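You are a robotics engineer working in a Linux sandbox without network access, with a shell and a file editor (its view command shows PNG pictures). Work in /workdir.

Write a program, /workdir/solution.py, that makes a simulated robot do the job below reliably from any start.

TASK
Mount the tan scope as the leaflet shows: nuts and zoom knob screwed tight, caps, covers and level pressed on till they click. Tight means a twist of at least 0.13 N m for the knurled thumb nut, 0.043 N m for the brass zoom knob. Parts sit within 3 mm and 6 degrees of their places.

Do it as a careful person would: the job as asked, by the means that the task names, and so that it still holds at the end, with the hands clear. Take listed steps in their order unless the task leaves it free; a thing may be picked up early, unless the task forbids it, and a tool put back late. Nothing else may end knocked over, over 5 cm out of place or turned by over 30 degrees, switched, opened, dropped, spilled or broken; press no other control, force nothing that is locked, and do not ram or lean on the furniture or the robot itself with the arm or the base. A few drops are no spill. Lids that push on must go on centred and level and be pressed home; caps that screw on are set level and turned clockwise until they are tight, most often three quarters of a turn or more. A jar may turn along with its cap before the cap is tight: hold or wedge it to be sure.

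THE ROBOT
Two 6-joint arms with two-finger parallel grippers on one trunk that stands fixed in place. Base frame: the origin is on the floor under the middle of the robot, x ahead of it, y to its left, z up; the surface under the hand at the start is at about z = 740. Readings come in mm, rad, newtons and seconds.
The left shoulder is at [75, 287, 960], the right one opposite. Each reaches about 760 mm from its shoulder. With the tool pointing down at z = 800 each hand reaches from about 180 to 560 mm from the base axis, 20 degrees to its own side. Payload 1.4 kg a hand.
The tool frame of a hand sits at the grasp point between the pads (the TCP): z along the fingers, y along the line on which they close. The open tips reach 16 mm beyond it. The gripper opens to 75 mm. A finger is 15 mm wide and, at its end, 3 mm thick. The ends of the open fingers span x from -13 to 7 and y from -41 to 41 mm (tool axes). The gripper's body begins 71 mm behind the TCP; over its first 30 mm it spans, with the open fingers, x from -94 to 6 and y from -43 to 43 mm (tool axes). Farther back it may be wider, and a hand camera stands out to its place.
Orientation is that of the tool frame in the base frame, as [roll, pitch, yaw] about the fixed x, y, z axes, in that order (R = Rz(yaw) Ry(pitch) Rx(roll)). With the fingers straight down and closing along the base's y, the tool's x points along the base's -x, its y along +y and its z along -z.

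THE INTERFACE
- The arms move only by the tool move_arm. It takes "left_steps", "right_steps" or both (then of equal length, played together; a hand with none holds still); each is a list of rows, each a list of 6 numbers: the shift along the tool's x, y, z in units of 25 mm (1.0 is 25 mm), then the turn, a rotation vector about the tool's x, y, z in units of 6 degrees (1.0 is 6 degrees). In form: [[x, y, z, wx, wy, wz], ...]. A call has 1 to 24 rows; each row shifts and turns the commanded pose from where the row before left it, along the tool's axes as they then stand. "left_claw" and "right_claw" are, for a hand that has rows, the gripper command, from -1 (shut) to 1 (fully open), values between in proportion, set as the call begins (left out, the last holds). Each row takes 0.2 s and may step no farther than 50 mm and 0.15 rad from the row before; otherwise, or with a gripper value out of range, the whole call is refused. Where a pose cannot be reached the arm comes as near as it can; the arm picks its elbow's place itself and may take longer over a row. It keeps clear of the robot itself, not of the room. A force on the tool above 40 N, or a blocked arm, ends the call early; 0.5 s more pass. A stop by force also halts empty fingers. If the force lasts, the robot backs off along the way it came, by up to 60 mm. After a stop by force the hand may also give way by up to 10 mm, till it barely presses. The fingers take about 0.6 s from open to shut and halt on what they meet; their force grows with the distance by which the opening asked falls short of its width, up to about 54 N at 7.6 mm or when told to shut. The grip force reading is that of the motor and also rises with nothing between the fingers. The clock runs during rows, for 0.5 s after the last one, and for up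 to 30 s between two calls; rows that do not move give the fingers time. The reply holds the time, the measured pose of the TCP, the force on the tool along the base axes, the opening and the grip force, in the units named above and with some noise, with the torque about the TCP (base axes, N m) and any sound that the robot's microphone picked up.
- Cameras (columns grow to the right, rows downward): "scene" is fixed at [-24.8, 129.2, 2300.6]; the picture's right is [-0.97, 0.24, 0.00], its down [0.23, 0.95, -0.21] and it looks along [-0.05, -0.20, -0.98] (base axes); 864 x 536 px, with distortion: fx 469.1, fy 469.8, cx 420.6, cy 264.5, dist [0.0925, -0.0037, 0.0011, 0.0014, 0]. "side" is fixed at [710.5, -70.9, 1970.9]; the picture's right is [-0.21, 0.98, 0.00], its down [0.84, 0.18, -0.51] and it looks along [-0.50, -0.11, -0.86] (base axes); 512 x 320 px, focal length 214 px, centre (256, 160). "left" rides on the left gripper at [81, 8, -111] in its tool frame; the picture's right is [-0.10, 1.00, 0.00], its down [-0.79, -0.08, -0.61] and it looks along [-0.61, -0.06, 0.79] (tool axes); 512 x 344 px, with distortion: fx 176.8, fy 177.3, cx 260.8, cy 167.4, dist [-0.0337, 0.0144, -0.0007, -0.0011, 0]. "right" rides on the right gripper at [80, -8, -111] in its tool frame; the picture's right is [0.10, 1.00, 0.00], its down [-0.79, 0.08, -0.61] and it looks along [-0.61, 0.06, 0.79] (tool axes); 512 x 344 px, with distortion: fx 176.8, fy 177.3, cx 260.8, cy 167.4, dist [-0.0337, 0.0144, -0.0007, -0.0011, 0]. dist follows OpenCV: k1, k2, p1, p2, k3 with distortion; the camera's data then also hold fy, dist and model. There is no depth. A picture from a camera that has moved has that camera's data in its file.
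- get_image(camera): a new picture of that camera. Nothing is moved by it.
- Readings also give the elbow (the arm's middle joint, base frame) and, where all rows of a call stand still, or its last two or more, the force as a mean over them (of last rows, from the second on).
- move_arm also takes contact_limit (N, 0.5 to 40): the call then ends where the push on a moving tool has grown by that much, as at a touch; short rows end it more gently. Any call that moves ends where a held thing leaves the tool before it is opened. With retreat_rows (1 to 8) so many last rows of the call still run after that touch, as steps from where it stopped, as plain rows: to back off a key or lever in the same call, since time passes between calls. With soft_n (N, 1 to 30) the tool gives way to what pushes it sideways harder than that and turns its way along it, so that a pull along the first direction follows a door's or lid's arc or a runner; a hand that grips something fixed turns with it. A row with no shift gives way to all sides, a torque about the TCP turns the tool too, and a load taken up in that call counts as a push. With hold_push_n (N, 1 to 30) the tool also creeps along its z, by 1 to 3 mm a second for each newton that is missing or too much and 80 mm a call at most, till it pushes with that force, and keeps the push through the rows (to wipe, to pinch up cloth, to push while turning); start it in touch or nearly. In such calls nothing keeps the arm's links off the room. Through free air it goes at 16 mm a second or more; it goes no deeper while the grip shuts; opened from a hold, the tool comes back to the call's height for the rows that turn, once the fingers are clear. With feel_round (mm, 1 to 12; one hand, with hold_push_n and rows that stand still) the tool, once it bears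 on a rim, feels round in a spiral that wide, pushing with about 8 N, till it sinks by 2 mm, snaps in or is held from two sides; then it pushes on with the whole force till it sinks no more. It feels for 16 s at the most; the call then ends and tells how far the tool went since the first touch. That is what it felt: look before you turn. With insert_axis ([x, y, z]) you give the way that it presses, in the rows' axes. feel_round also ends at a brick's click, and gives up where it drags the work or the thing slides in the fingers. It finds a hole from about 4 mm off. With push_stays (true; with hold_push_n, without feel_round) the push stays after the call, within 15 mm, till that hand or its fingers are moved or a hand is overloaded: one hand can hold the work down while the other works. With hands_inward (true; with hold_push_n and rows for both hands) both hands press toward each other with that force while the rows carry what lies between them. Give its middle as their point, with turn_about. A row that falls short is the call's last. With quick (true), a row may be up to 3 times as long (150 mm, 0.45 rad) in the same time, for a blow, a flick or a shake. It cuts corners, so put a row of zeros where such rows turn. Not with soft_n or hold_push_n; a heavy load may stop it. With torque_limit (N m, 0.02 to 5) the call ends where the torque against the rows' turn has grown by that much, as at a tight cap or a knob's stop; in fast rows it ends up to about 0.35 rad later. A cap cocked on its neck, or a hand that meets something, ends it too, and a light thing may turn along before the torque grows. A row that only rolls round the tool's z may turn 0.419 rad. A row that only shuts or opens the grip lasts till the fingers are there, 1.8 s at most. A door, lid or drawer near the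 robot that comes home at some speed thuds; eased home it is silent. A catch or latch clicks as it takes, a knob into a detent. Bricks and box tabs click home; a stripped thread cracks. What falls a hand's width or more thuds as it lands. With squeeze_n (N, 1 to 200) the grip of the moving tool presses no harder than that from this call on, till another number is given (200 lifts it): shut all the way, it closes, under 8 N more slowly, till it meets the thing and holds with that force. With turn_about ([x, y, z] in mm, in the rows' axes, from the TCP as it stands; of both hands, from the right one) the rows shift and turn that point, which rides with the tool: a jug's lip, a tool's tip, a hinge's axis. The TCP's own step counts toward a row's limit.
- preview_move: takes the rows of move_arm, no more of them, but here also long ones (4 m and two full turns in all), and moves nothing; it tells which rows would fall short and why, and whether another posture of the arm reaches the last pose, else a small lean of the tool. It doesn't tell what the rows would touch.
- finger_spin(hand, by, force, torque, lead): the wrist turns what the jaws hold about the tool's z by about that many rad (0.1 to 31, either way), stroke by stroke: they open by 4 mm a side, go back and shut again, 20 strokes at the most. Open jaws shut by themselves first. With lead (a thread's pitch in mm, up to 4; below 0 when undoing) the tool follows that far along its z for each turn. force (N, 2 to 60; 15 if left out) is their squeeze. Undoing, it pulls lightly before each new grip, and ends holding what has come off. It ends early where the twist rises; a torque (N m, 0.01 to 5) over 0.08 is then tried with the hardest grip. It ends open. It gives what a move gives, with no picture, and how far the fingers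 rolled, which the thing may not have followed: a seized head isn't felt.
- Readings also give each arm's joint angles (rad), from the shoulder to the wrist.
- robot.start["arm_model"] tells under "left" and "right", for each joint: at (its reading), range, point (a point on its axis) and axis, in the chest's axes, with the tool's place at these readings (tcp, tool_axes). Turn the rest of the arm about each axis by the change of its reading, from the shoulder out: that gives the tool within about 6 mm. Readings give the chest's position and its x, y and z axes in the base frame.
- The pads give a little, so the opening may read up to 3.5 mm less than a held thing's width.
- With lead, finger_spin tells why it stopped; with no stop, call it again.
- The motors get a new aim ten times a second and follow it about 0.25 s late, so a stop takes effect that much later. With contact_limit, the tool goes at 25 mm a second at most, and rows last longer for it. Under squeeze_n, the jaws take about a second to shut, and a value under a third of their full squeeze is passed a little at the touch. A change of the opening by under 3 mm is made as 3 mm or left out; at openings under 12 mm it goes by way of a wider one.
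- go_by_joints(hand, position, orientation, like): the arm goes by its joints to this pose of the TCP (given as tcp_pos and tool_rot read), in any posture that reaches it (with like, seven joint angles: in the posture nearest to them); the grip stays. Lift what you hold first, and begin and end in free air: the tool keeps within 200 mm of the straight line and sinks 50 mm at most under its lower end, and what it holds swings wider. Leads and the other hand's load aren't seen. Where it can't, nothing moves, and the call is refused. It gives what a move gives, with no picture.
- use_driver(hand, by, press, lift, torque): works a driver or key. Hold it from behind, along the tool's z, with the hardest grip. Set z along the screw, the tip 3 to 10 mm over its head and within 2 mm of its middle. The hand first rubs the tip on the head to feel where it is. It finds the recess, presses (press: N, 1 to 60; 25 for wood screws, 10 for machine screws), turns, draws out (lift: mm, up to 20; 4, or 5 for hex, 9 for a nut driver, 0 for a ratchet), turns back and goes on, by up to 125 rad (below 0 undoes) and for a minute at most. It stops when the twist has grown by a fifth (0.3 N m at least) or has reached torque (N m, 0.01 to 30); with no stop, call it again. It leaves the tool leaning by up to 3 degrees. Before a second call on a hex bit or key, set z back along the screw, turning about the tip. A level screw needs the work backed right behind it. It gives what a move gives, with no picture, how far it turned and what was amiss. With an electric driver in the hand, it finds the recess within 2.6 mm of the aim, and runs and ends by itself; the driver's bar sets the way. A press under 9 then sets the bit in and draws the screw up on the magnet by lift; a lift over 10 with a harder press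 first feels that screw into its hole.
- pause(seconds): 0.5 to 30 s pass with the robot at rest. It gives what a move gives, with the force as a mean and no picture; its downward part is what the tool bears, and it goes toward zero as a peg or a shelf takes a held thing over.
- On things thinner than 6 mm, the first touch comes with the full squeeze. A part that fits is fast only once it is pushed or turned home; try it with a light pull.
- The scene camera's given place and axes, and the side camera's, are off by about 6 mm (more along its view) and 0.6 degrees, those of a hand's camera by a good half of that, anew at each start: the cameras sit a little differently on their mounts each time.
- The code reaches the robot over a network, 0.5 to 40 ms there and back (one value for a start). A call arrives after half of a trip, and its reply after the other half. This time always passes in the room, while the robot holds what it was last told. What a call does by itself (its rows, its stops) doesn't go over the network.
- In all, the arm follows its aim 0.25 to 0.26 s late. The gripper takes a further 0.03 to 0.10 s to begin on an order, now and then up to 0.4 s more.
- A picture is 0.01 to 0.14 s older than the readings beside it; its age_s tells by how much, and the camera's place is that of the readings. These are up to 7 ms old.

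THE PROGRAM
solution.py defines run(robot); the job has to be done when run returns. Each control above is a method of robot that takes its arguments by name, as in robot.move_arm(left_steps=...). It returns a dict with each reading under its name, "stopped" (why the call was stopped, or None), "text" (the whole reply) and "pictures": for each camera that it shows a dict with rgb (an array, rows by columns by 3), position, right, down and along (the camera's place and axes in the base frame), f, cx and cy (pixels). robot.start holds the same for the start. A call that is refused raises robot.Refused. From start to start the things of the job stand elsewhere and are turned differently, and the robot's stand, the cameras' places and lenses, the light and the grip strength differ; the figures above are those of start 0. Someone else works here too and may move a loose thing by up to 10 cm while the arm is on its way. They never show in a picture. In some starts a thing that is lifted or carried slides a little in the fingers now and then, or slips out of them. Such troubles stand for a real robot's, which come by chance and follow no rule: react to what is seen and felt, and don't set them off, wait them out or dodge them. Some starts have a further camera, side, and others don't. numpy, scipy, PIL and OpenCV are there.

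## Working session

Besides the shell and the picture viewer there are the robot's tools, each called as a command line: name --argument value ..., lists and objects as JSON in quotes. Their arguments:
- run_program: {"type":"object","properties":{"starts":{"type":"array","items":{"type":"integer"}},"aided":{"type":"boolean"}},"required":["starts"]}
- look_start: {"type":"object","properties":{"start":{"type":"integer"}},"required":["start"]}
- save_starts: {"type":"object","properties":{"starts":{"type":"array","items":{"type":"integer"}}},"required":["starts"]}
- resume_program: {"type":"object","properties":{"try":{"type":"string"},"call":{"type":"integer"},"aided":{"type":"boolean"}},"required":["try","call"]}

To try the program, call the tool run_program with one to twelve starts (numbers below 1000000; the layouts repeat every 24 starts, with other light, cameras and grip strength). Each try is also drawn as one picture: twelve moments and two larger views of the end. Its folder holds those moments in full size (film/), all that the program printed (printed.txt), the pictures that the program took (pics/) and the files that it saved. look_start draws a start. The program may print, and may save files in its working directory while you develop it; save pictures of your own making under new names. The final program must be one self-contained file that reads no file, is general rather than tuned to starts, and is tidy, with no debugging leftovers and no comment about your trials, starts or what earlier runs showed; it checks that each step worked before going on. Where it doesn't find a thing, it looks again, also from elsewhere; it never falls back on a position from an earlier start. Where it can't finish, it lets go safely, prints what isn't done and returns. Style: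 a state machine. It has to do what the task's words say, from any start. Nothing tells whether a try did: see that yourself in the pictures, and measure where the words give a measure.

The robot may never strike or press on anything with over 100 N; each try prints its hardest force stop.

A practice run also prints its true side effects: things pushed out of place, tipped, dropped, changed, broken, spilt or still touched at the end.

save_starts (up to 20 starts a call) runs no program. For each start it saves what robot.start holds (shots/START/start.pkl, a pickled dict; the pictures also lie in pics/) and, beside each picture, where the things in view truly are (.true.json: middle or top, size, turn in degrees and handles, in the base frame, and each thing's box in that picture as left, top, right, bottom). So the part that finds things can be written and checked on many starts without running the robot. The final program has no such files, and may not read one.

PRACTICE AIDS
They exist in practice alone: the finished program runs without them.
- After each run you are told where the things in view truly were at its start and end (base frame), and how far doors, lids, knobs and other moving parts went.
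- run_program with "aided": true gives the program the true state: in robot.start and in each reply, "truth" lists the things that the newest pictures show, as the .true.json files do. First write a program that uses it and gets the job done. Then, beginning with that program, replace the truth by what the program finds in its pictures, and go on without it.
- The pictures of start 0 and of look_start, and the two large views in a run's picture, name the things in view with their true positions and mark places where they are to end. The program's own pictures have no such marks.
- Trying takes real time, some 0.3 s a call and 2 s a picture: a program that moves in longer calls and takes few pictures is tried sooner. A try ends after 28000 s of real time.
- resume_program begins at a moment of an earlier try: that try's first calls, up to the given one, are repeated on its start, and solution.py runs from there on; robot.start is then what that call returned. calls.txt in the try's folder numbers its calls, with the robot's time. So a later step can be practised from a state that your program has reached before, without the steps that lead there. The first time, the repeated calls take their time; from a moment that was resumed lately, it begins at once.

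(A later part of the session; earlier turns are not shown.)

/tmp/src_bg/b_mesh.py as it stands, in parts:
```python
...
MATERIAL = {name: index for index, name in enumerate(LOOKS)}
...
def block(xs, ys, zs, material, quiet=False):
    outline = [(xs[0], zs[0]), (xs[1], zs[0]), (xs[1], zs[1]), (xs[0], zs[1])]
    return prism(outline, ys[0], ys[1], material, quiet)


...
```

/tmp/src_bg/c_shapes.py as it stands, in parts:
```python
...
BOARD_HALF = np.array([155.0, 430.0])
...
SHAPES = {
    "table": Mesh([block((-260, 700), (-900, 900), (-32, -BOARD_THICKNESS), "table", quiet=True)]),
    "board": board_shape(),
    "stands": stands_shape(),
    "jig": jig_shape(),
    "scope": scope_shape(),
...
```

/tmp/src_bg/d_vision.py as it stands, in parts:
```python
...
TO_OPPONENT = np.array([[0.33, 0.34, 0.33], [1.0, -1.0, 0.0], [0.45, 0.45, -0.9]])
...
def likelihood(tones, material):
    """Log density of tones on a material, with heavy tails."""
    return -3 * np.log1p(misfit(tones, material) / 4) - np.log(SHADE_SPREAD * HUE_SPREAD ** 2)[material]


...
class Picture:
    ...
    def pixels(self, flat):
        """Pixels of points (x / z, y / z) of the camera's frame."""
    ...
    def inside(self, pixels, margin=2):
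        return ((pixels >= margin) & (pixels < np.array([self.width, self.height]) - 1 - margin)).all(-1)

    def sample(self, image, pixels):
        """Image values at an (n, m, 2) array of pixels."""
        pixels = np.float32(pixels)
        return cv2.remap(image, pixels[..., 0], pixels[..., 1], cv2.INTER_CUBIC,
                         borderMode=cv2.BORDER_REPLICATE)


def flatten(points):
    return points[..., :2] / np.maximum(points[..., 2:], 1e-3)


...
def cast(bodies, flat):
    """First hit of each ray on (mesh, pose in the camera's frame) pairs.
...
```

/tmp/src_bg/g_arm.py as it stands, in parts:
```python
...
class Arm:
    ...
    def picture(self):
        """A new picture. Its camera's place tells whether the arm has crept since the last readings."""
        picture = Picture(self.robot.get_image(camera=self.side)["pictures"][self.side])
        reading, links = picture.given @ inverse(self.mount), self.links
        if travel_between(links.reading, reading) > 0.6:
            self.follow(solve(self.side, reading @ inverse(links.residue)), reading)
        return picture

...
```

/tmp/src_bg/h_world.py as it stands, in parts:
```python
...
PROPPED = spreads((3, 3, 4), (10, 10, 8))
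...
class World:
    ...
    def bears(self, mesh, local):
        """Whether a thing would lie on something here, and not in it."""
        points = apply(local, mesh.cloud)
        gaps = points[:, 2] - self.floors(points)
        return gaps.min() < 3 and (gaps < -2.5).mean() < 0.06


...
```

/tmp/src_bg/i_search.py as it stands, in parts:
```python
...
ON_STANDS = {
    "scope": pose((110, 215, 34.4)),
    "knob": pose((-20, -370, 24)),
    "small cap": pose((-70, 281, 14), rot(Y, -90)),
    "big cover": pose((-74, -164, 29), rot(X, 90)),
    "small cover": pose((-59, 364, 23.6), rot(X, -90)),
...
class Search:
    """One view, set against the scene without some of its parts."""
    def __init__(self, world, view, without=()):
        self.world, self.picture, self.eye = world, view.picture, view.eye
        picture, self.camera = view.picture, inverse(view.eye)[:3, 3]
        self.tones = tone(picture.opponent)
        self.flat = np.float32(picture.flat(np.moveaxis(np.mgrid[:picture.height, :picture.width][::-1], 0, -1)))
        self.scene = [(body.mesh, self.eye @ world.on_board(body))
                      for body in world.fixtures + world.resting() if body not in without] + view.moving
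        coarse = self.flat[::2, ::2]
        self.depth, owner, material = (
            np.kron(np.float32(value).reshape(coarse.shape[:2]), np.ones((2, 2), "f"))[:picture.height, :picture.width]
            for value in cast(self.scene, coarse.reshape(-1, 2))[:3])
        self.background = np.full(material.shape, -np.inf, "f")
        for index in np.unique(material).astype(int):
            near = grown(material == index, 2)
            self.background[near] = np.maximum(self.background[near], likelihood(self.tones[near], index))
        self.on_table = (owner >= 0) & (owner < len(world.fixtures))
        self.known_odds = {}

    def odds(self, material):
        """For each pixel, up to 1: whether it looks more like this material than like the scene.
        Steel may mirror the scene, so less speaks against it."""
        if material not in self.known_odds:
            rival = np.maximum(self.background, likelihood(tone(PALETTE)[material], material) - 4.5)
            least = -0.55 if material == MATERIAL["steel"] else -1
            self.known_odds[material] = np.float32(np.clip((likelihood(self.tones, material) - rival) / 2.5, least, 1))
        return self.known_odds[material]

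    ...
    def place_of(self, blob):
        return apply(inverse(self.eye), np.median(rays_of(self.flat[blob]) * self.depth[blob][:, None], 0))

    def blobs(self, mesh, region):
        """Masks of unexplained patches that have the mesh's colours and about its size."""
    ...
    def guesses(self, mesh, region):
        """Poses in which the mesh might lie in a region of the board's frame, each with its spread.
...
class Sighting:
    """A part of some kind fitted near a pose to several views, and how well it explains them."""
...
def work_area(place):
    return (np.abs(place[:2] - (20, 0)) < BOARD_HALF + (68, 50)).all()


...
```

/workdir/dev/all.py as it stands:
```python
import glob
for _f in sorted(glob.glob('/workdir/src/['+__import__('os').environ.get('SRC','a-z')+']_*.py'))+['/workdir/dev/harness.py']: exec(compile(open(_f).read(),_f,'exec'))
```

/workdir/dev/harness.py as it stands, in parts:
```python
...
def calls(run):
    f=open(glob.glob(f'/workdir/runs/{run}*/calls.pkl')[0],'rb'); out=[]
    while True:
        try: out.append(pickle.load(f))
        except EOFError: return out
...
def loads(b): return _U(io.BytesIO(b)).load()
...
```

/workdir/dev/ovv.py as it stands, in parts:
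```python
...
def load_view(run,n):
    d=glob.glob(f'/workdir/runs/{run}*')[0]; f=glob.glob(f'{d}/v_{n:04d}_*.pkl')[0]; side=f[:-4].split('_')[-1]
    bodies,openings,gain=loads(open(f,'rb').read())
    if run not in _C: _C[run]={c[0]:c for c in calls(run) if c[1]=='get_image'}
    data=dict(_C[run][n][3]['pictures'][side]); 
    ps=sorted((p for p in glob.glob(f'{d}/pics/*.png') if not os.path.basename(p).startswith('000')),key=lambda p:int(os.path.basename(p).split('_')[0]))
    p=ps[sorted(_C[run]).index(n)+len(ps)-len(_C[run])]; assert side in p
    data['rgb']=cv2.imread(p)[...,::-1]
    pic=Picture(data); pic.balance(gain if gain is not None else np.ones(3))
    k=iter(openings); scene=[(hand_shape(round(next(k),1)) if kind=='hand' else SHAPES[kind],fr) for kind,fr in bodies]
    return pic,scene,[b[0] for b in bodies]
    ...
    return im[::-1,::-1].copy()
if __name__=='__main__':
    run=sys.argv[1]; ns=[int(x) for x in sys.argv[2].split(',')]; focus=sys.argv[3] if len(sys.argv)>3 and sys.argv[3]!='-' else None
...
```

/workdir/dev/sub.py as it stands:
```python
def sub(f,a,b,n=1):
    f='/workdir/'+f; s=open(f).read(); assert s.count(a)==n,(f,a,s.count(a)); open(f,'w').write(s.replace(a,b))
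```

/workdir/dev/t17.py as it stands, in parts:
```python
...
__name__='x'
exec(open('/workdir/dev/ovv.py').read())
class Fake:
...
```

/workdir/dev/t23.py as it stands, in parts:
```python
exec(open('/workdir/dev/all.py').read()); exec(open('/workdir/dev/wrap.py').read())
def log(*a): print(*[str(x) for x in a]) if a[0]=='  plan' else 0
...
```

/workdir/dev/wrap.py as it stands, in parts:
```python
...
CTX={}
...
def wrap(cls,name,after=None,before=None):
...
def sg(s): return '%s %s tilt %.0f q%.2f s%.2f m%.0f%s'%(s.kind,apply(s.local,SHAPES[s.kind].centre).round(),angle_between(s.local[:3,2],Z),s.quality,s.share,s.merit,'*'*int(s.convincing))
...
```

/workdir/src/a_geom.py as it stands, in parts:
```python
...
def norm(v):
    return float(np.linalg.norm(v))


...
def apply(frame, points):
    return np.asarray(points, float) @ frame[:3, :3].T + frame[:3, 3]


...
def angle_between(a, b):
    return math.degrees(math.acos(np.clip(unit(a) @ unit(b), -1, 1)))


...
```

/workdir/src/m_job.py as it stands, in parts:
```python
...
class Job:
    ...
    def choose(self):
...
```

View /tmp/g.png

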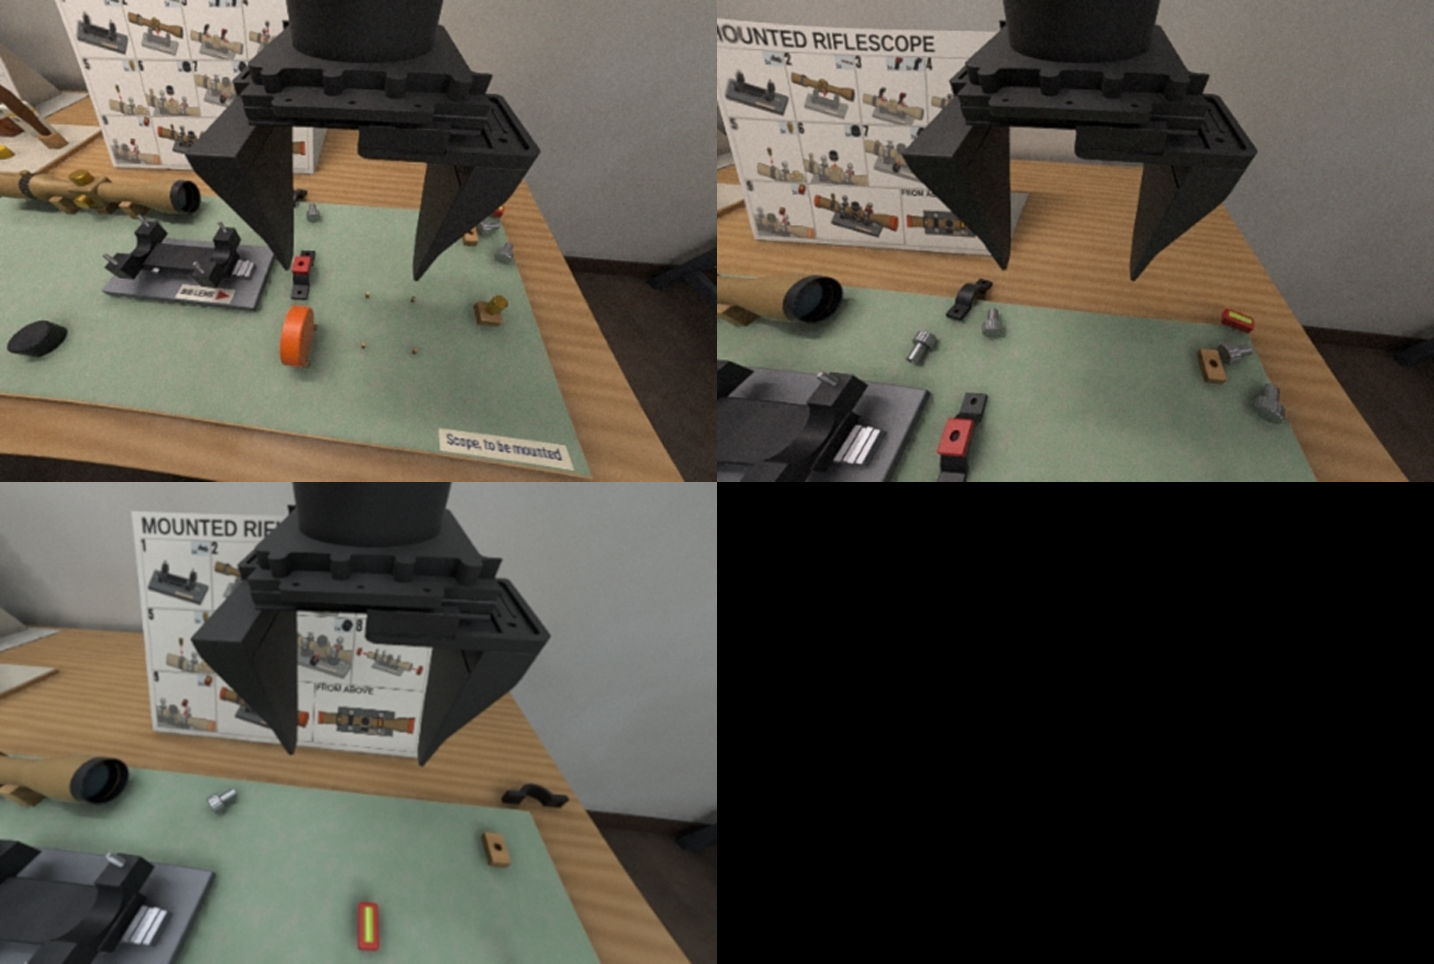

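```bash
cd /workdir; export OMP_NUM_THREADS=1; cat > dev/vlib.py <<'EOF'
_s=open('/workdir/dev/ovv.py').read(); exec(_s[:_s.index("if __name__")]); exec(open('/workdir/dev/wrap.py').read())
def log(*a): pass
def save(*a): pass
class R: n=0; t=0; truth=None
CTX['rec']=R()
class V: pass
def view_of(run,n):
    pic,scene,kinds=load_view(run+'/../'+run if 0 else run,n); v=V(); v.picture=pic; v.eye=scene[kinds.index('board')][1]
    v.moving=[s for s,k in zip(scene,kinds) if k=='hand']; v.guesses={}; return v
def view_numbers(run): return sorted(int(os.path.basename(f).split('_')[1]) for f in glob.glob(f'/workdir/runs/{run}/v_*.pkl'))
def first_ck(run): return loads(open(sorted(glob.glob(f'/workdir/runs/{run}/ck_*choose.pkl'))[0],'rb').read())
EOF
sed -i "s#d=glob.glob(f'/workdir/runs/{run}\*')\[0\]#d=f'/workdir/runs/{run}'#" dev/ovv.py; sed -i "s#glob.glob(f'/workdir/runs/{run}\*/calls.pkl')\[0\]#f'/workdir/runs/{run}/calls.pkl'#" dev/harness.py
cat > dev/t24.py <<'EOF'
exec(open('/workdir/dev/vlib.py').read())
ims=[]
for s in (0,9,3,6):
    run=f'026_start{s}'; ns=[n for n in view_numbers(run) if n>0][:4]
    g=np.moveaxis(np.mgrid[-280:420:2.,-620:620:2.,-12:-11],0,-1)[:,:,0]; acc=np.zeros(g.shape[:2]+(3,)); cnt=np.zeros(g.shape[:2])
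    for n in ns:
        v=view_of(run,n); P=apply(v.eye,g); fl=flatten(P); px=v.picture.pixels(fl); ok=v.picture.inside(px)&(P[...,2]>30)&(np.abs(fl)<1.8).all(-1)
        ok&=cast(v.moving,fl.reshape(-1,2))[1].reshape(ok.shape)<0
        w=ok/np.linalg.norm(P,axis=-1)**6
        acc+=w[...,None]*v.picture.sample(np.float32(v.picture.rgb),px); cnt+=w
    im=np.uint8(np.clip(acc/np.maximum(cnt,1e-30)[...,None]*1.3,0,255))[...,::-1].copy()
    for x in (-200,-155,155,250,300): im[(x+280)//2,::4]=(0,0,255)
    for y in (-500,-480,-430,430,480,500): im[::4,(y+620)//2]=(0,0,255)
    ims.append(im[::-1,::-1])
cv2.imwrite('/tmp/g.png',np.vstack([np.hstack(ims[:2]),np.hstack(ims[2:])]))
EOF
python3 dev/t24.py
```

```text
(no output)
```

View /tmp/g.png

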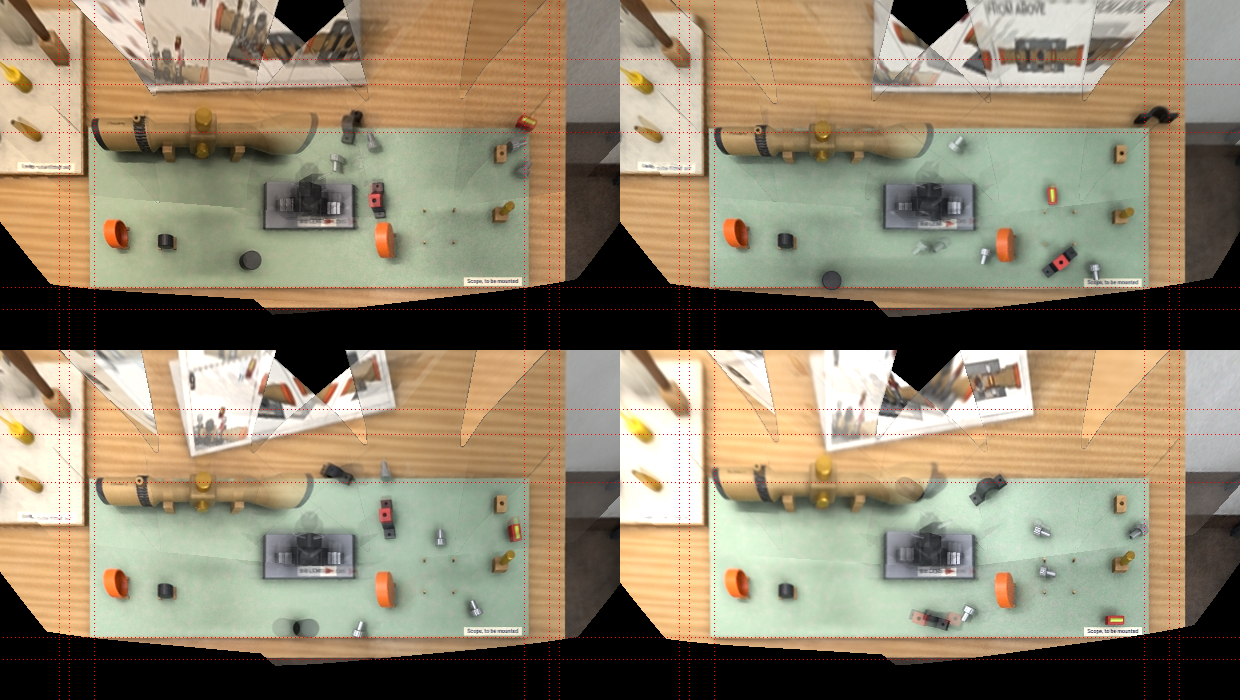

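```bash
cd /workdir; cat src/d_vision.py; sed -n 1,32p src/b_mesh.py
```

```text
# ---------------------------------------------------------------------------
# Pictures: projection, ray casting and edge matching
# ---------------------------------------------------------------------------

# Brightness and two colour differences.
TO_OPPONENT = np.array([[0.33, 0.34, 0.33], [1.0, -1.0, 0.0], [0.45, 0.45, -0.9]])
PALETTE = np.array([look[0] for look in LOOKS.values()], float) @ TO_OPPONENT.T
SHADE_SPREAD, HUE_SPREAD, FLICKER = np.array([look[1:] for look in LOOKS.values()], float).T


def tone(opponent):
    """Log brightness and hue of colours."""
    bright = np.maximum(opponent[..., :1], 0) + 25
    return np.concatenate([np.log(bright), opponent[..., 1:] / bright], -1)


def misfit(tones, material, slack=0.0):
    """Squared distance of tones from a material's, in units of its spread."""
    gap = tones - tone(PALETTE)[material]
    return ((gap[..., 0] / SHADE_SPREAD[material]) ** 2
            + (gap[..., 1] ** 2 + gap[..., 2] ** 2) / (HUE_SPREAD[material] + slack) ** 2)


def likelihood(tones, material):
    """Log density of tones on a material, with heavy tails."""
    return -3 * np.log1p(misfit(tones, material) / 4) - np.log(SHADE_SPREAD * HUE_SPREAD ** 2)[material]


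def edge_filters():
    """For each pair of materials: the colour mix that rises by 1 from the first to the
    second, and how far that step stands out of the flicker."""
    step = PALETTE[None] - PALETTE[:, None]
    doubt = (SHADE_SPREAD * (PALETTE[:, 0] + 25)) ** 2
    doubt = np.minimum(doubt[None] + doubt[:, None], 1e4)
    step[..., 0] *= np.clip(1 - 0.8 * doubt / np.maximum(step[..., 0] ** 2, 1), 0, 1)
    noise = np.full(step.shape, 3.5 ** 2)
    noise[..., 0] = (FLICKER[None] ** 2 + FLICKER[:, None] ** 2) / 2
    power = (step ** 2 / noise).sum(-1)
    filters = step / noise / np.maximum(power, 1)[..., None]
    power[0, :] = power[:, 0] = 0
    return filters, np.sqrt(power)


EDGE_FILTER, EDGE_POWER = edge_filters()


class Picture:
    """One camera picture with its lens model."""

    def __init__(self, data):
        self.rgb = np.asarray(data["rgb"])
        self.height, self.width = self.rgb.shape[:2]
        self.focal = np.array([data["f"], data.get("fy", data["f"])], float)
        self.centre = np.array([data["cx"], data["cy"]], float) - 0.5
        self.dist = np.array(data.get("dist", np.zeros(5)), float)
        axes = np.array([data["right"], data["down"], data["along"]], float).T
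        self.given = pose(data["position"], Rotation.from_matrix(axes).as_matrix())
        self.balance(np.ones(3))

    def balance(self, gain):
        """Takes the camera's brightness and colour cast out."""
        self.opponent = cv2.GaussianBlur(self.rgb * np.float32(gain), (0, 0), 0.5) @ np.float32(TO_OPPONENT.T)

    def pixels(self, flat):
        """Pixels of points (x / z, y / z) of the camera's frame."""
        k1, k2, p1, p2, k3 = self.dist
        x, y = flat[..., 0], flat[..., 1]
        r2 = np.minimum(x * x + y * y, 4.0)
        scale = 1 + r2 * (k1 + r2 * (k2 + r2 * k3))
        bent = np.stack([x * scale + 2 * p1 * x * y + p2 * (r2 + 2 * x * x),
                         y * scale + p1 * (r2 + 2 * y * y) + 2 * p2 * x * y], -1)
        return bent * self.focal + self.centre

    def flat(self, pixels):
        pixels = np.asarray(pixels, float)
        flat = (pixels - self.centre) / self.focal
        for _ in range(6):
            flat = flat + (pixels - self.pixels(flat)) / self.focal
        return flat

    def inside(self, pixels, margin=2):
        return ((pixels >= margin) & (pixels < np.array([self.width, self.height]) - 1 - margin)).all(-1)

    def sample(self, image, pixels):
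        """Image values at an (n, m, 2) array of pixels."""
        pixels = np.float32(pixels)
        return cv2.remap(image, pixels[..., 0], pixels[..., 1], cv2.INTER_CUBIC,
                         borderMode=cv2.BORDER_REPLICATE)


def flatten(points):
    return points[..., :2] / np.maximum(points[..., 2:], 1e-3)


def rays_of(flat):
    return np.concatenate([flat, np.ones(flat.shape[:-1] + (1,))], -1)


def cast(bodies, flat):
    """First hit of each ray on (mesh, pose in the camera's frame) pairs.

    Gives the depth, the body's index (-1 for none), the material and the normal.
    """
    rays = np.float32(rays_of(flat))
    lengths = np.linalg.norm(rays, axis=1)
    depth = np.full(len(rays), np.inf)
    owner = np.full(len(rays), -1)
    material = np.zeros(len(rays), int)
    normal = np.zeros((len(rays), 3))
    for index, (mesh, frame) in enumerate(bodies):
        centre = apply(frame, mesh.centre)
        gap = centre @ centre - mesh.radius ** 2
        near = np.flatnonzero(rays @ centre > lengths * math.sqrt(gap)) if gap > 0 else np.arange(len(rays))
        if not len(near):
            continue
        corners = apply(frame, mesh.vertices)[mesh.faces]
        normals = mesh.normals @ frame[:3, :3].T
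        offsets = (normals * corners[:, 0]).sum(1)
        front = np.flatnonzero((offsets < -1e-6) & (corners[..., 2].max(1) > 1))
        if not len(front):
            continue
        corners = corners[front]
        walls = np.float32(unit(np.cross(corners, np.roll(corners, -1, 1))))
        for chunk in np.array_split(near, 1 + len(near) * len(front) // 400000):
            bundle = rays[chunk]
            hit = bundle @ walls[:, 0].T < 1e-6
            hit &= bundle @ walls[:, 1].T < 1e-6
            hit &= bundle @ walls[:, 2].T < 1e-6
            ray, face = np.divmod(np.flatnonzero(hit), len(front))
            ray, face = chunk[ray], front[face]
            distance = offsets[face] / np.minimum((rays[ray] * normals[face]).sum(1), -1e-9)
            order = np.argsort(-distance)
            order = order[distance[order] < depth[ray[order]]]
            ray, face = ray[order], face[order]
            depth[ray], owner[ray] = distance[order], index
            material[ray], normal[ray] = mesh.materials[face], normals[face]
    return depth, owner, material, normal


def edge_samples(mesh, frame, picture, spacing):
    """Points along the outlines and creases of a mesh, with their directions, in its own frame."""
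    vertices = apply(frame, mesh.vertices)
    facing = ((mesh.normals @ frame[:3, :3].T) * vertices[mesh.faces[:, 0]]).sum(1) < 0
    first, second = facing[mesh.edge_faces].T
    chosen = np.flatnonzero((first != second) | (mesh.sharp & first))
    start, end = vertices[mesh.edges[chosen, 0]], vertices[mesh.edges[chosen, 1]]
    ahead = np.maximum(start[:, 2], end[:, 2]) > 25
    chosen, start, end = chosen[ahead], start[ahead], end[ahead]
    with np.errstate(divide="ignore", invalid="ignore"):
        cut = (25 - start[:, 2]) / (end[:, 2] - start[:, 2])
    low, high = np.where(start[:, 2] < 25, cut, 0.0), np.where(end[:, 2] < 25, cut, 1.0)
    a, b = start + low[:, None] * (end - start), start + high[:, None] * (end - start)
    length = np.linalg.norm(flatten(a) - flatten(b), axis=1) * picture.focal[0]
    total = np.r_[0, np.cumsum(np.minimum(length / spacing, 150))]
    marks = np.arange(0.5, total[-1])
    k = np.searchsorted(total, marks) - 1
    share = (marks - total[k]) / (total[k + 1] - total[k])
    share = share / b[k, 2] / (share / b[k, 2] + (1 - share) / a[k, 2])
    start, end = mesh.vertices[mesh.edges[chosen[k], 0]], mesh.vertices[mesh.edges[chosen[k], 1]]
    return start + (low[k] + share * (high[k] - low[k]))[:, None] * (end - start), end - start


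class Edges:
    """The visible model edges of a scene, each with its match strength across the edge."""

    STEP = 0.5

    def __init__(self, picture, bodies, members, reach, spacing=2.0):
        """members are the indices of the bodies to be matched; reach and spacing are in pixels."""
        self.picture = picture
        rows = []
        for index in members:
            mesh, frame = bodies[index]
            local, tangent = edge_samples(mesh, frame, picture, spacing * (1 + mesh.radius / 300))
            rows.append((np.full(len(local), index), local, apply(frame, local), tangent @ frame[:3, :3].T))
        self.owner, self.local, self.points, tangent = (np.concatenate(column) for column in zip(*rows))
        self.flat = flatten(self.points)
        run = unit(tangent[:, :2] - self.flat * tangent[:, 2:])
        self.across = np.stack([-run[:, 1], run[:, 0]], 1)
        self.keep(picture.inside(picture.pixels(self.flat)) & (np.abs(self.flat) < 1.8).all(1))
        self.keep(cast(bodies, self.flat)[0] > self.points[:, 2] - 1.0)
        self.offsets = np.arange(-reach, reach + 0.01, self.STEP)
        self.strength = self.trust = np.zeros((0, len(self.offsets)))
        self.weight = self.outward = np.zeros(0)
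        if len(self.owner):
            self.measure(bodies)

    def keep(self, mask):
        for name, value in vars(self).items():
            if name != "offsets" and isinstance(value, np.ndarray):
                setattr(self, name, value[mask])

    def beside(self, offsets):
        steps = np.asarray(offsets)[None, :, None] / self.picture.focal[0]
        return self.flat[:, None] + steps * self.across[:, None]

    def measure(self, bodies):
        count = len(self.owner)
        depth, owner, material, normal = cast(bodies, self.beside([-2.4, -0.8, 0.8, 2.4]).reshape(-1, 2))
        depth, owner, material = (value.reshape(count, 4) for value in (depth, owner, material))
        normal = normal.reshape(count, 4, 3)
        wide = np.arange(self.offsets[0] - 2, self.offsets[-1] + 2.01, self.STEP)
        pixels = self.picture.pixels(self.beside(wide))
        line = self.picture.sample(self.picture.opponent, pixels)
        first, second = material[:, 1], material[:, 2]
        slope = line[:, 6:-2] - line[:, 2:-6]
        unsure = EDGE_POWER[first, second] < 4
        signed = np.maximum(np.einsum("nmc,nc->nm", slope, EDGE_FILTER[first, second]), 0)
        either = np.linalg.norm(slope, axis=2) / (25 + 2 * (FLICKER[first] + FLICKER[second]))[:, None]
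        tones = tone(line)
        slack = 0.1 * np.linalg.norm(tone(PALETTE)[first, 1:] - tone(PALETTE)[second, 1:], axis=1)[:, None]
        doubt = misfit(tones[:, :-8], first[:, None], slack) + misfit(tones[:, 8:], second[:, None], slack)
        strength = np.where(unsure[:, None], either, signed)
        self.trust = 1 / (1 + (doubt / 14) ** 2)
        self.strength = strength * self.picture.inside(pixels[:, 4:-4], 1)
        self.outward = 1.0 * (owner[:, 1] == self.owner) - (owner[:, 2] == self.owner)
        plain = material[:, 1] == material[:, 2]
        flush = plain & ((normal[:, 1] * normal[:, 2]).sum(1) > 0.8)
        crowded = ((material[:, 0] != material[:, 1]) | (material[:, 2] != material[:, 3]))
        hidden = ((depth[:, 1:3] < self.points[:, 2:] - 3) & (owner[:, 1:3] != self.owner[:, None])).any(1)
        self.weight = np.where(plain, 0.25, 1.0) * np.where(crowded, 0.4, 1.0) * np.where(unsure & ~plain, 0.4, 1.0)
        self.keep(~flush & ~hidden)

    def match(self, guess, spread):
        """Where the edge lies across each sample, near the guess, and how clearly it shows."""
        strength = self.strength
        peak = np.zeros(strength.shape, bool)
        peak[:, 1:-1] = (strength[:, 1:-1] >= strength[:, :-2]) & (strength[:, 1:-1] > strength[:, 2:])
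        away = (self.offsets[None] - guess[:, None]) / np.reshape(spread, (-1, 1))
        best = np.argmax(np.minimum(strength, 0.6) * self.trust * peak * np.exp(-0.5 * away ** 2), 1)
        rows = np.arange(len(best))
        best = np.clip(best, 1, len(self.offsets) - 2)
        left, middle, right = strength[rows, best - 1], strength[rows, best], strength[rows, best + 1]
        fine = np.clip(0.5 * (left - right) / np.minimum(left - 2 * middle + right, -1e-6), -1, 1)
        clarity = np.clip((middle - 0.08) / 0.25, 0, 1) * self.trust[rows, best] * peak[rows, best]
        return self.offsets[best] + fine * self.STEP, clarity

    def shift_of(self, points):
        """How far the samples have moved across their edges when they lie at these points."""
        return ((flatten(points) - self.flat) * self.across).sum(-1) * self.picture.focal[0]

    def gradient(self, points):
        """Pixels across the edge per millimetre along the camera's axes."""
        lateral = self.across * self.picture.focal[0] / points[:, 2:]
        return np.c_[lateral, -(lateral * flatten(points)).sum(1)]

    def jacobian(self, points, origin):
        """Pixels across the edge per unit of a twist about the origin."""
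        gradient = self.gradient(points)
        return np.c_[gradient, np.cross(points - origin, gradient)]

    def search(self, origin, doubt):
        """The twist within the doubt (a covariance) that best lays the edges on the picture's."""
        values, vectors = np.linalg.eigh(doubt)
        root = vectors * np.sqrt(np.maximum(values, 0))
        slopes = self.jacobian(self.points, origin) @ root / self.STEP
        gain = np.float32(self.weight[:, None] * self.trust * np.minimum(self.strength, 0.6))
        rows, middle = np.arange(len(gain)), len(self.offsets) // 2
        draws = np.random.default_rng(0)
        mean, scatter = np.zeros(6), 1.3 * np.eye(6)
        for _ in range(7):
            blur = max(0.35 * math.sqrt(((slopes @ scatter) ** 2).sum(1).mean()), 1.0)
            table = cv2.GaussianBlur(gain, (0, 1), blur) * math.sqrt(blur)
            tries = mean + draws.standard_normal((240, 6)) @ scatter.T
            columns = np.clip(np.rint(tries @ slopes.T).astype(int) + middle, 0, 2 * middle)
            scores = table[rows, columns].mean(1) - 0.002 * (tries ** 2).sum(1)
            best = tries[np.argsort(-scores)[:24]]
            mean = best.mean(0)
            scatter = np.linalg.cholesky(0.75 * np.cov(best.T) + 0.25 * scatter @ scatter.T)
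        return root @ mean


class Fit:
    """Some bodies of a scene fitted to a picture as one rigid thing.

    The twist is about the first body's origin, along the camera's axes. 'share' is the part of
    the outline that was found, 'amount' how much outline there was to find.
    """

    def __init__(self, picture, bodies, members, doubt, accept=None):
        self.origin, self.swell = bodies[members[0]][1][:3, 3], bodies[members[0]][0].swell
        self.twist, self.share, self.amount = np.zeros(6), 0.0, 0.0
        self.information = self.pull = None
        edges = self.edges(picture, bodies, members, 3.0, accept)
        if edges.weight.sum() < 6:
            return
        slopes = edges.jacobian(edges.points, self.origin)
        blur = math.sqrt(np.percentile(((slopes @ doubt) * slopes).sum(1), 80))
        if blur > 1.0:
            wide = self.edges(picture, bodies, members, min(round(2.7 * blur + 2), 30), accept)
            self.twist = wide.search(self.origin, doubt)
        for spreads in ((2.5, 1.8), (1.5, 1.2, 1.2)):
            if self.twist.any():
                edges = self.edges(picture, bodies, members, 4.0, accept)
            if edges.weight.sum() < 6:
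                return
            self.refine(edges, doubt, spreads)
        self.amount = edges.weight.sum()

    @property
    def good(self):
        return self.share > 0.25 and self.amount > 10

    def softened(self, bias):
        """What the fit tells of the twist, in information form, if it is wrong by a bias of this covariance."""
        soften = np.linalg.inv(np.eye(6) + self.information @ bias)
        return soften @ self.information, soften @ self.pull

    def motion(self):
        return nudged(pose(self.origin), self.twist) @ pose(-self.origin)

    def edges(self, picture, bodies, members, reach, accept):
        motion = self.motion()
        moved = [(mesh, motion @ frame if index in members else frame) for index, (mesh, frame) in enumerate(bodies)]
        edges = Edges(picture, moved, members, reach)
        if accept:
            edges.keep(accept(edges))
        return edges

    def refine(self, edges, doubt, spreads):
        """Robust Gauss-Newton steps; the whole outline may seem a little swollen or shrunk."""
        unmoved = apply(inverse(self.motion()), edges.points)
        for spread in spreads:
            points = apply(self.motion(), unmoved)
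            expected = edges.shift_of(points)
            found, clarity = edges.match(expected, spread)
            miss = found - expected
            weight = edges.weight * clarity / (1 + (2 * miss / spread) ** 2)
            self.share = (edges.weight * clarity * np.exp(-0.5 * (miss / 0.9) ** 2)).sum() / edges.weight.sum()
            slopes = np.c_[edges.jacobian(points, self.origin + self.twist[:3]), edges.outward]
            information = slopes.T @ (slopes * weight[:, None]) / 0.6 ** 2
            pull = slopes.T @ (weight * miss) / 0.6 ** 2
            swell = information[:6, 6] / (information[6, 6] + 1 / self.swell ** 2)
            self.information = information[:6, :6] - np.outer(swell, information[6, :6])
            self.pull = pull[:6] - swell * pull[6] + self.information @ self.twist
            self.twist = doubt @ np.linalg.solve(np.eye(6) + self.information @ doubt, self.pull)


def fit_bias(mesh, frame):
    """The covariance of what a fit gets wrong however long the outline is; the frame is before the camera."""
    sight, distance = unit(frame[:3, 3]), norm(frame[:3, 3])
    size = 2 * mesh.radius * 177 / distance
    result = np.diag(spreads(0.05 + distance / 1000, 0.1 + 8 / mesh.radius) ** 2)
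    result[:3, :3] += np.outer(sight, sight) * (distance * (0.002 + 1.4 * mesh.swell / size)) ** 2
    return result


# ---------------------------------------------------------------------------
# Triangle meshes
# ---------------------------------------------------------------------------

# Each material under neutral light: its colour, how much its brightness and its hue vary,
# and how strongly its brightness flickers from pixel to pixel.
LOOKS = {
    "unknown": ((115, 112, 108), 9.0, 9.0, 8),
    "table": ((160, 124, 84), 0.26, 0.05, 9),
    "green": ((127, 142, 119), 0.20, 0.025, 5),
    "black": ((37, 37, 38), 0.33, 0.05, 6),
    "steel": ((106, 107, 108), 0.42, 0.04, 35),
    "plate": ((89, 91, 94), 0.30, 0.035, 5),
    "tan": ((125, 102, 68), 0.27, 0.04, 7),
    "brass": ((114, 88, 28), 0.32, 0.09, 14),
    "orange": ((132, 60, 23), 0.36, 0.11, 7),
    "red": ((120, 37, 32), 0.30, 0.12, 7),
    "lime": ((165, 185, 72), 0.25, 0.12, 12),
    "wood": ((112, 88, 56), 0.36, 0.05, 7),
    "finger": ((42, 41, 37), 0.42, 0.07, 5),
    "hole": ((18, 17, 17), 0.45, 0.15, 6),
    "label": ((165, 158, 146), 0.30, 0.05, 20),
}
MATERIAL = {name: index for index, name in enumerate(LOOKS)}


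class Solid:
    """Triangles with one material each; 'quiet' solids hide things but give no edges."""

    def __init__(self, vertices, faces, materials, quiet=False):
        self.vertices = np.array(vertices, float)
        self.faces = np.array(faces, int)
```

```bash
cd /workdir; export OMP_NUM_THREADS=1; cat > /tmp/p5.py <<'EOF'
exec(open('/workdir/dev/sub.py').read())
sub('src/c_shapes.py','block((-260, 700), (-900, 900), (-32','block((-191, 700), (-506, 900), (-32')
f='src/i_search.py'
sub(f,'''        self.on_table = (owner >= 0) & (owner < len(world.fixtures))
''','''        self.modelled = owner >= 0
        self.on_table = self.modelled & (owner < len(world.fixtures))
''')
sub(f,'''        Steel may mirror the scene, so less speaks against it."""''','''        Steel may mirror the scene, so less speaks against it; nothing beyond the table speaks for it."""''')
sub(f,'''            self.known_odds[material] = np.float32(np.clip((likelihood(self.tones, material) - rival) / 2.5, least, 1))
''','''            odds = (likelihood(self.tones, material) - rival) / 2.5
            self.known_odds[material] = np.float32(np.clip(odds, least, self.modelled))
''')
sub(f,'''    return (np.abs(place[:2] - (20, 0)) < BOARD_HALF + (68, 50)).all()
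''','''    return -190 < place[0] < 245 and -505 < place[1] < 470
''')
EOF
python3 /tmp/p5.py; cat > dev/t25.py <<'EOF'
exec(open('/workdir/dev/vlib.py').read())
s=int(sys.argv[1]); run=f'026_start{s}'; ns=[n for n in view_numbers(run) if n>0][:4]
j=first_ck(run); w=j.world
for p in w.parts:
    if p.kind not in ON_STANDS: p.found=False; p.parent=None
views=[view_of(run,n) for n in ns]; searches=[Search(w,v) for v in views]
near=np.array(eval(sys.argv[2]))
for kind in sys.argv[3].split(','):
  for n,se in zip(ns,searches):
    mesh=SHAPES[kind]; reg=lambda p:norm(p[:2]-near)<60
    bl=se.blobs(mesh,reg); print(kind,n,[(se.place_of(b).round(),int(b.sum())) for b in bl])
    for g in se.guesses(mesh,reg):
        t=Sighting(searches,kind,*g); print('   ','P' if g[1] is PROPPED else 'L',apply(g[0],mesh.centre).round(),'->',sg(t),w.bears(mesh,t.local))
EOF
python3 dev/t25.py 0 '(140,-100)' 'plain strap,nut' | sed -E 's/ +/ /g'; python3 dev/t25.py 9 '(179,-442)' 'plain strap' | sed -E 's/ +/ /g'
```

```text
plain strap 3 [(array([ 96., -82., 0.]), 71), (array([ 126., -149., 1.]), 21), (array([ 148., -102., 1.]), 137)]
 L [147. -98. -1.] -> plain strap [ 146. -100. -1.] tilt 158 q-0.18 s0.22 m-76 False
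 P [147. -98. -1.] -> plain strap [153. -96. -5.] tilt 167 q-0.04 s0.37 m-19 False
 L [134. -84. 11.] -> plain strap [133. -82. 11.] tilt 158 q-0.01 s0.24 m-7 True
 P [134. -84. 11.] -> plain strap [139. -85. 8.] tilt 167 q0.07 s0.33 m44 True
plain strap 5 [(array([ 90., -85., 0.]), 228), (array([ 124., -152., 1.]), 64), (array([ 146., -105., -0.]), 288)]
 L [ 144. -100. -1.] -> plain strap [142. -99. -1.] tilt 157 q0.05 s0.25 m19 False
 P [ 144. -100. -1.] -> plain strap [ 147. -103. -4.] tilt 168 q0.08 s0.33 m37 False
 L [134. -84. 11.] -> plain strap [133. -82. 11.] tilt 158 q-0.02 s0.24 m-10 True
 P [134. -84. 11.] -> plain strap [140. -85. 10.] tilt 158 q0.04 s0.32 m29 True
plain strap 8 []
plain strap 10 [(array([ 125., -130., 1.]), 73), (array([150., -85., -0.]), 329)]
 L [147. -87. -1.] -> plain strap [146. -87. -1.] tilt 157 q0.08 s0.22 m29 False
 P [147. -87. -1.] -> plain strap [151. -83. -8.] tilt 159 q0.18 s0.39 m70 False
 L [139. -94. 11.] -> plain strap [139. -94. 11.] tilt 157 q0.09 s0.30 m56 True
 P [139. -94. 11.] -> plain strap [138. -92. 11.] tilt 154 q0.11 s0.30 m58 True
nut 3 [(array([ 96., -83., 0.]), 108), (array([ 131., -152., 0.]), 78), (array([ 148., -103., 1.]), 119)]
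 L [ 82. -70. 10.] -> nut [ 82. -69. 10.] tilt 90 q0.48 s0.49 m315* True
 P [ 82. -70. 10.] -> nut [ 82. -68. 11.] tilt 93 q0.48 s0.51 m300* True
 L [ 90. -72. 10.] -> nut [ 88. -72. 10.] tilt 90 q0.32 s0.27 m153 True
 P [ 90. -72. 10.] -> nut [ 84. -74. 7.] tilt 104 q0.20 s0.36 m83 False
 L [ 85. -74. 9.] -> nut [ 84. -73. 9.] tilt 75 q0.41 s0.41 m199* True
 P [ 85. -74. 9.] -> nut [ 84. -73. 8.] tilt 74 q0.39 s0.45 m180* True
 L [ 125. -139. 10.] -> nut [ 121. -135. 10.] tilt 90 q0.27 s0.56 m176* True
 P [ 125. -139. 10.] -> nut [ 121. -134. 10.] tilt 89 q0.28 s0.56 m165* True
 L [ 142. -159. -3.] -> nut [ 137. -160. -3.] tilt 75 q0.06 s0.23 m12 False
 P [ 142. -159. -3.] -> nut [ 137. -160. -6.] tilt 65 q0.08 s0.44 m16 False
 L [ 129. -143. 9.] -> nut [ 130. -139. 9.] tilt 75 q0.19 s0.37 m86 True
 P [ 129. -143. 9.] -> nut [ 130. -139. 9.] tilt 73 q0.20 s0.38 m80 True
 L [ 125. -139. 10.] -> nut [ 122. -138. 10.] tilt 90 q0.17 s0.35 m82 True
 P [ 125. -139. 10.] -> nut [ 121. -138. 8.] tilt 107 q0.22 s0.43 m87 False
 L [ 148. -102. -2.] -> nut [ 148. -102. -2.] tilt 90 q0.08 s0.07 m17 False
 P [ 148. -102. -2.] -> nut [ 151. -102. 3.] tilt 89 q0.06 s0.29 m19 True
 L [136. -88. 10.] -> nut [138. -88. 10.] tilt 90 q0.64 s0.31 m228* True
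 P [136. -88. 10.] -> nut [136. -88. 11.] tilt 91 q0.61 s0.28 m198* True
 L [ 155. -106. -2.] -> nut [ 155. -106. -2.] tilt 90 q0.11 s0.06 m21 False
 P [ 155. -106. -2.] -> nut [ 158. -106. 1.] tilt 94 q0.10 s0.21 m25 False
 L [142. -92. 10.] -> nut [138. -91. 9.] tilt 90 q0.46 s0.33 m172* True
 P [142. -92. 10.] -> nut [138. -90. 5.] tilt 78 q0.38 s0.38 m113* False
 L [ 155. -104. -2.] -> nut [ 155. -104. -2.] tilt 90 q-0.06 s0.11 m-12 False
 P [ 155. -104. -2.] -> nut [ 155. -104. -2.] tilt 90 q-0.06 s0.13 m-12 False
 L [142. -89. 10.] -> nut [141. -88. 10.] tilt 90 q0.48 s0.21 m147 True
 P [142. -89. 10.] -> nut [139. -87. 9.] tilt 99 q0.44 s0.31 m119* True
nut 5 [(array([ 91., -86., 1.]), 293), (array([ 128., -155., 1.]), 204), (array([ 147., -107., 1.]), 245)]
 L [ 83. -71. 10.] -> nut [ 82. -69. 10.] tilt 90 q0.48 s0.50 m315* True
 P [ 83. -71. 10.] -> nut [ 82. -69. 11.] tilt 93 q0.49 s0.50 m303* True
 L [ 89. -75. 10.] -> nut [ 84. -74. 10.] tilt 90 q0.18 s0.34 m98 True
 P [ 89. -75. 10.] -> nut [ 83. -74. 7.] tilt 103 q0.15 s0.38 m67 False
 L [ 83. -74. 9.] -> nut [ 84. -73. 9.] tilt 75 q0.41 s0.41 m201* True
 P [ 83. -74. 9.] -> nut [ 84. -73. 8.] tilt 74 q0.39 s0.44 m180* True
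 L [ 126. -140. 10.] -> nut [ 122. -135. 10.] tilt 90 q0.28 s0.55 m179* True
 P [ 126. -140. 10.] -> nut [ 121. -135. 10.] tilt 89 q0.26 s0.56 m156* True
 L [ 127. -140. 9.] -> nut [ 130. -138. 9.] tilt 75 q0.20 s0.39 m90 True
 P [ 127. -140. 9.] -> nut [ 130. -138. 9.] tilt 75 q0.18 s0.37 m73 True
 L [ 124. -139. 10.] -> nut [ 121. -139. 10.] tilt 90 q0.15 s0.34 m73 True
 P [ 124. -139. 10.] -> nut [ 120. -137. 9.] tilt 100 q0.23 s0.38 m92 True
 L [ 146. -105. -2.] -> nut [ 146. -105. -2.] tilt 90 q0.11 s0.13 m26 False
 P [ 146. -105. -2.] -> nut [ 152. -103. 3.] tilt 85 q0.02 s0.30 m5 True
 L [136. -88. 10.] -> nut [138. -88. 10.] tilt 90 q0.64 s0.29 m224* True
 P [136. -88. 10.] -> nut [136. -88. 11.] tilt 90 q0.61 s0.26 m193* True
 L [ 156. -109. -2.] -> nut [ 156. -109. -2.] tilt 90 q0.09 s0.10 m17 False
 P [ 156. -109. -2.] -> nut [ 159. -108. 1.] tilt 92 q0.05 s0.22 m13 False
 L [145. -92. 10.] -> nut [148. -92. 10.] tilt 90 q0.47 s0.31 m155* True
 P [145. -92. 10.] -> nut [139. -91. 6.] tilt 83 q0.40 s0.40 m124* True
nut 8 [(array([ 131., -130., 0.]), 43)]
nut 10 [(array([ 125., -130., 1.]), 126), (array([147., -83., 1.]), 278)]
 L [ 127. -133. 10.] -> nut [ 122. -134. 10.] tilt 90 q0.28 s0.55 m180* True
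 P [ 127. -133. 10.] -> nut [ 122. -134. 10.] tilt 91 q0.29 s0.59 m177* True
 L [ 117. -128. 10.] -> nut [ 118. -129. 10.] tilt 90 q0.11 s0.26 m51 True
 P [ 117. -128. 10.] -> nut [ 118. -129. 7.] tilt 91 q0.06 s0.31 m24 False
 L [ 116. -136. 14.] -> nut [ 115. -137. 14.] tilt 0 q0.07 s0.28 m30 True
 P [ 116. -136. 14.] -> nut [ 120. -134. 5.] tilt 19 q0.22 s0.36 m81 False
 L [151. -83. -2.] -> nut [153. -83. -2.] tilt 90 q0.15 s0.14 m26 False
 P [151. -83. -2.] -> nut [155. -83. 2.] tilt 90 q0.09 s0.25 m21 False
 L [144. -89. 10.] -> nut [143. -88. 10.] tilt 90 q0.48 s0.19 m141 True
 P [144. -89. 10.] -> nut [140. -87. 9.] tilt 100 q0.45 s0.26 m111 True
 L [145. -84. -2.] -> nut [145. -84. -2.] tilt 90 q0.15 s0.07 m26 False
 P [145. -84. -2.] -> nut [150. -85. 3.] tilt 93 q0.12 s0.24 m30 True
 L [138. -90. 10.] -> nut [139. -89. 10.] tilt 90 q0.64 s0.29 m222* True
 P [138. -90. 10.] -> nut [137. -89. 11.] tilt 92 q0.62 s0.26 m192* True
 L [147. -84. -2.] -> nut [147. -85. -2.] tilt 90 q0.10 s0.12 m17 False
 P [147. -84. -2.] -> nut [143. -84. -5.] tilt 102 q0.13 s0.17 m14 False
 L [140. -91. 10.] -> nut [137. -91. 9.] tilt 90 q0.43 s0.33 m160* True
 P [140. -91. 10.] -> nut [138. -90. 5.] tilt 81 q0.37 s0.38 m112* True
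plain strap 2 [(array([ 197., -479., -12.]), 57)]
 L [ 186. -471. -1.] -> plain strap [ 186. -471. -1.] tilt 157 q-0.30 s0.20 m-70 True
 P [ 186. -471. -1.] -> plain strap [ 181. -468. -6.] tilt 146 q-0.30 s0.31 m-80 False
 L [ 172. -440. 11.] -> plain strap [ 172. -440. 11.] tilt 157 q-0.30 s0.23 m-71 False
 P [ 172. -440. 11.] -> plain strap [ 172. -440. 11.] tilt 157 q-0.30 s0.24 m-66 False
 L [ 194. -479. -1.] -> plain strap [ 194. -479. -1.] tilt 157 q-0.30 s0.05 m-93 True
 P [ 194. -479. -1.] -> plain strap [ 194. -479. -1.] tilt 157 q-0.30 s0.09 m-91 True
plain strap 4 []
plain strap 7 []
plain strap 9 [(array([ 189., -457., -12.]), 221)]
```

```bash
cd /workdir; export OMP_NUM_THREADS=1; cat > dev/t26.py <<'EOF'
exec(open('/workdir/dev/vlib.py').read())
rows=[]
for s,k,c in ((0,1,(157,-93,6)),(0,3,(157,-93,6)),(9,3,(179,-442,-2)),(9,2,(179,-442,-2))):
    run=f'026_start{s}'; ns=[n for n in view_numbers(run) if n>0][:4]
    j=first_ck(run); w=j.world
    for p in w.parts:
        if p.kind not in ON_STANDS: p.found=False; p.parent=None
    v=view_of(run,ns[k]); se=Search(w,v)
    px=v.picture.pixels(flatten(apply(v.eye,np.array(c,float)))).round().astype(int); px=np.clip(px,28,(512-28,344-28)); win=np.s_[px[1]-28:px[1]+28,px[0]-28:px[0]+28]
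    rgb=np.clip(v.picture.opponent[win]@np.linalg.inv(TO_OPPONENT.T),0,255)
    def od(m): o=se.odds(MATERIAL[m])[win]; return np.dstack([np.maximum(-o,0)*120,np.maximum(o,0)*255,o*0])
    d=rgb.reshape(-1,3); print(s,np.percentile(d.mean(1),(1,3,6,10)).round())
    rows.append(np.vstack([cv2.resize(np.uint8(i),None,fx=5,fy=5,interpolation=cv2.INTER_NEAREST)[::-1,::-1] for i in (rgb[...,::-1]*1.3,od('black'),od('steel'))]))
cv2.imwrite('/tmp/g.png',np.hstack(rows))
print([(round(angle_between(r[:3,2],Z)),r[2,:3].round(2)) for r in SHAPES['plain strap'].rests])
EOF
python3 dev/t26.py
```

```text
0 [12. 20. 30. 41.]
0 [22. 28. 34. 45.]
9 [11. 14. 20. 33.]
9 [19. 28. 43. 44.]
[(0, array([0., 0., 1.])), (90, array([0., 1., 0.])), (174, array([ 0.1 ,  0.  , -0.99])), (157, array([-0.38,  0.  , -0.92]))]
```

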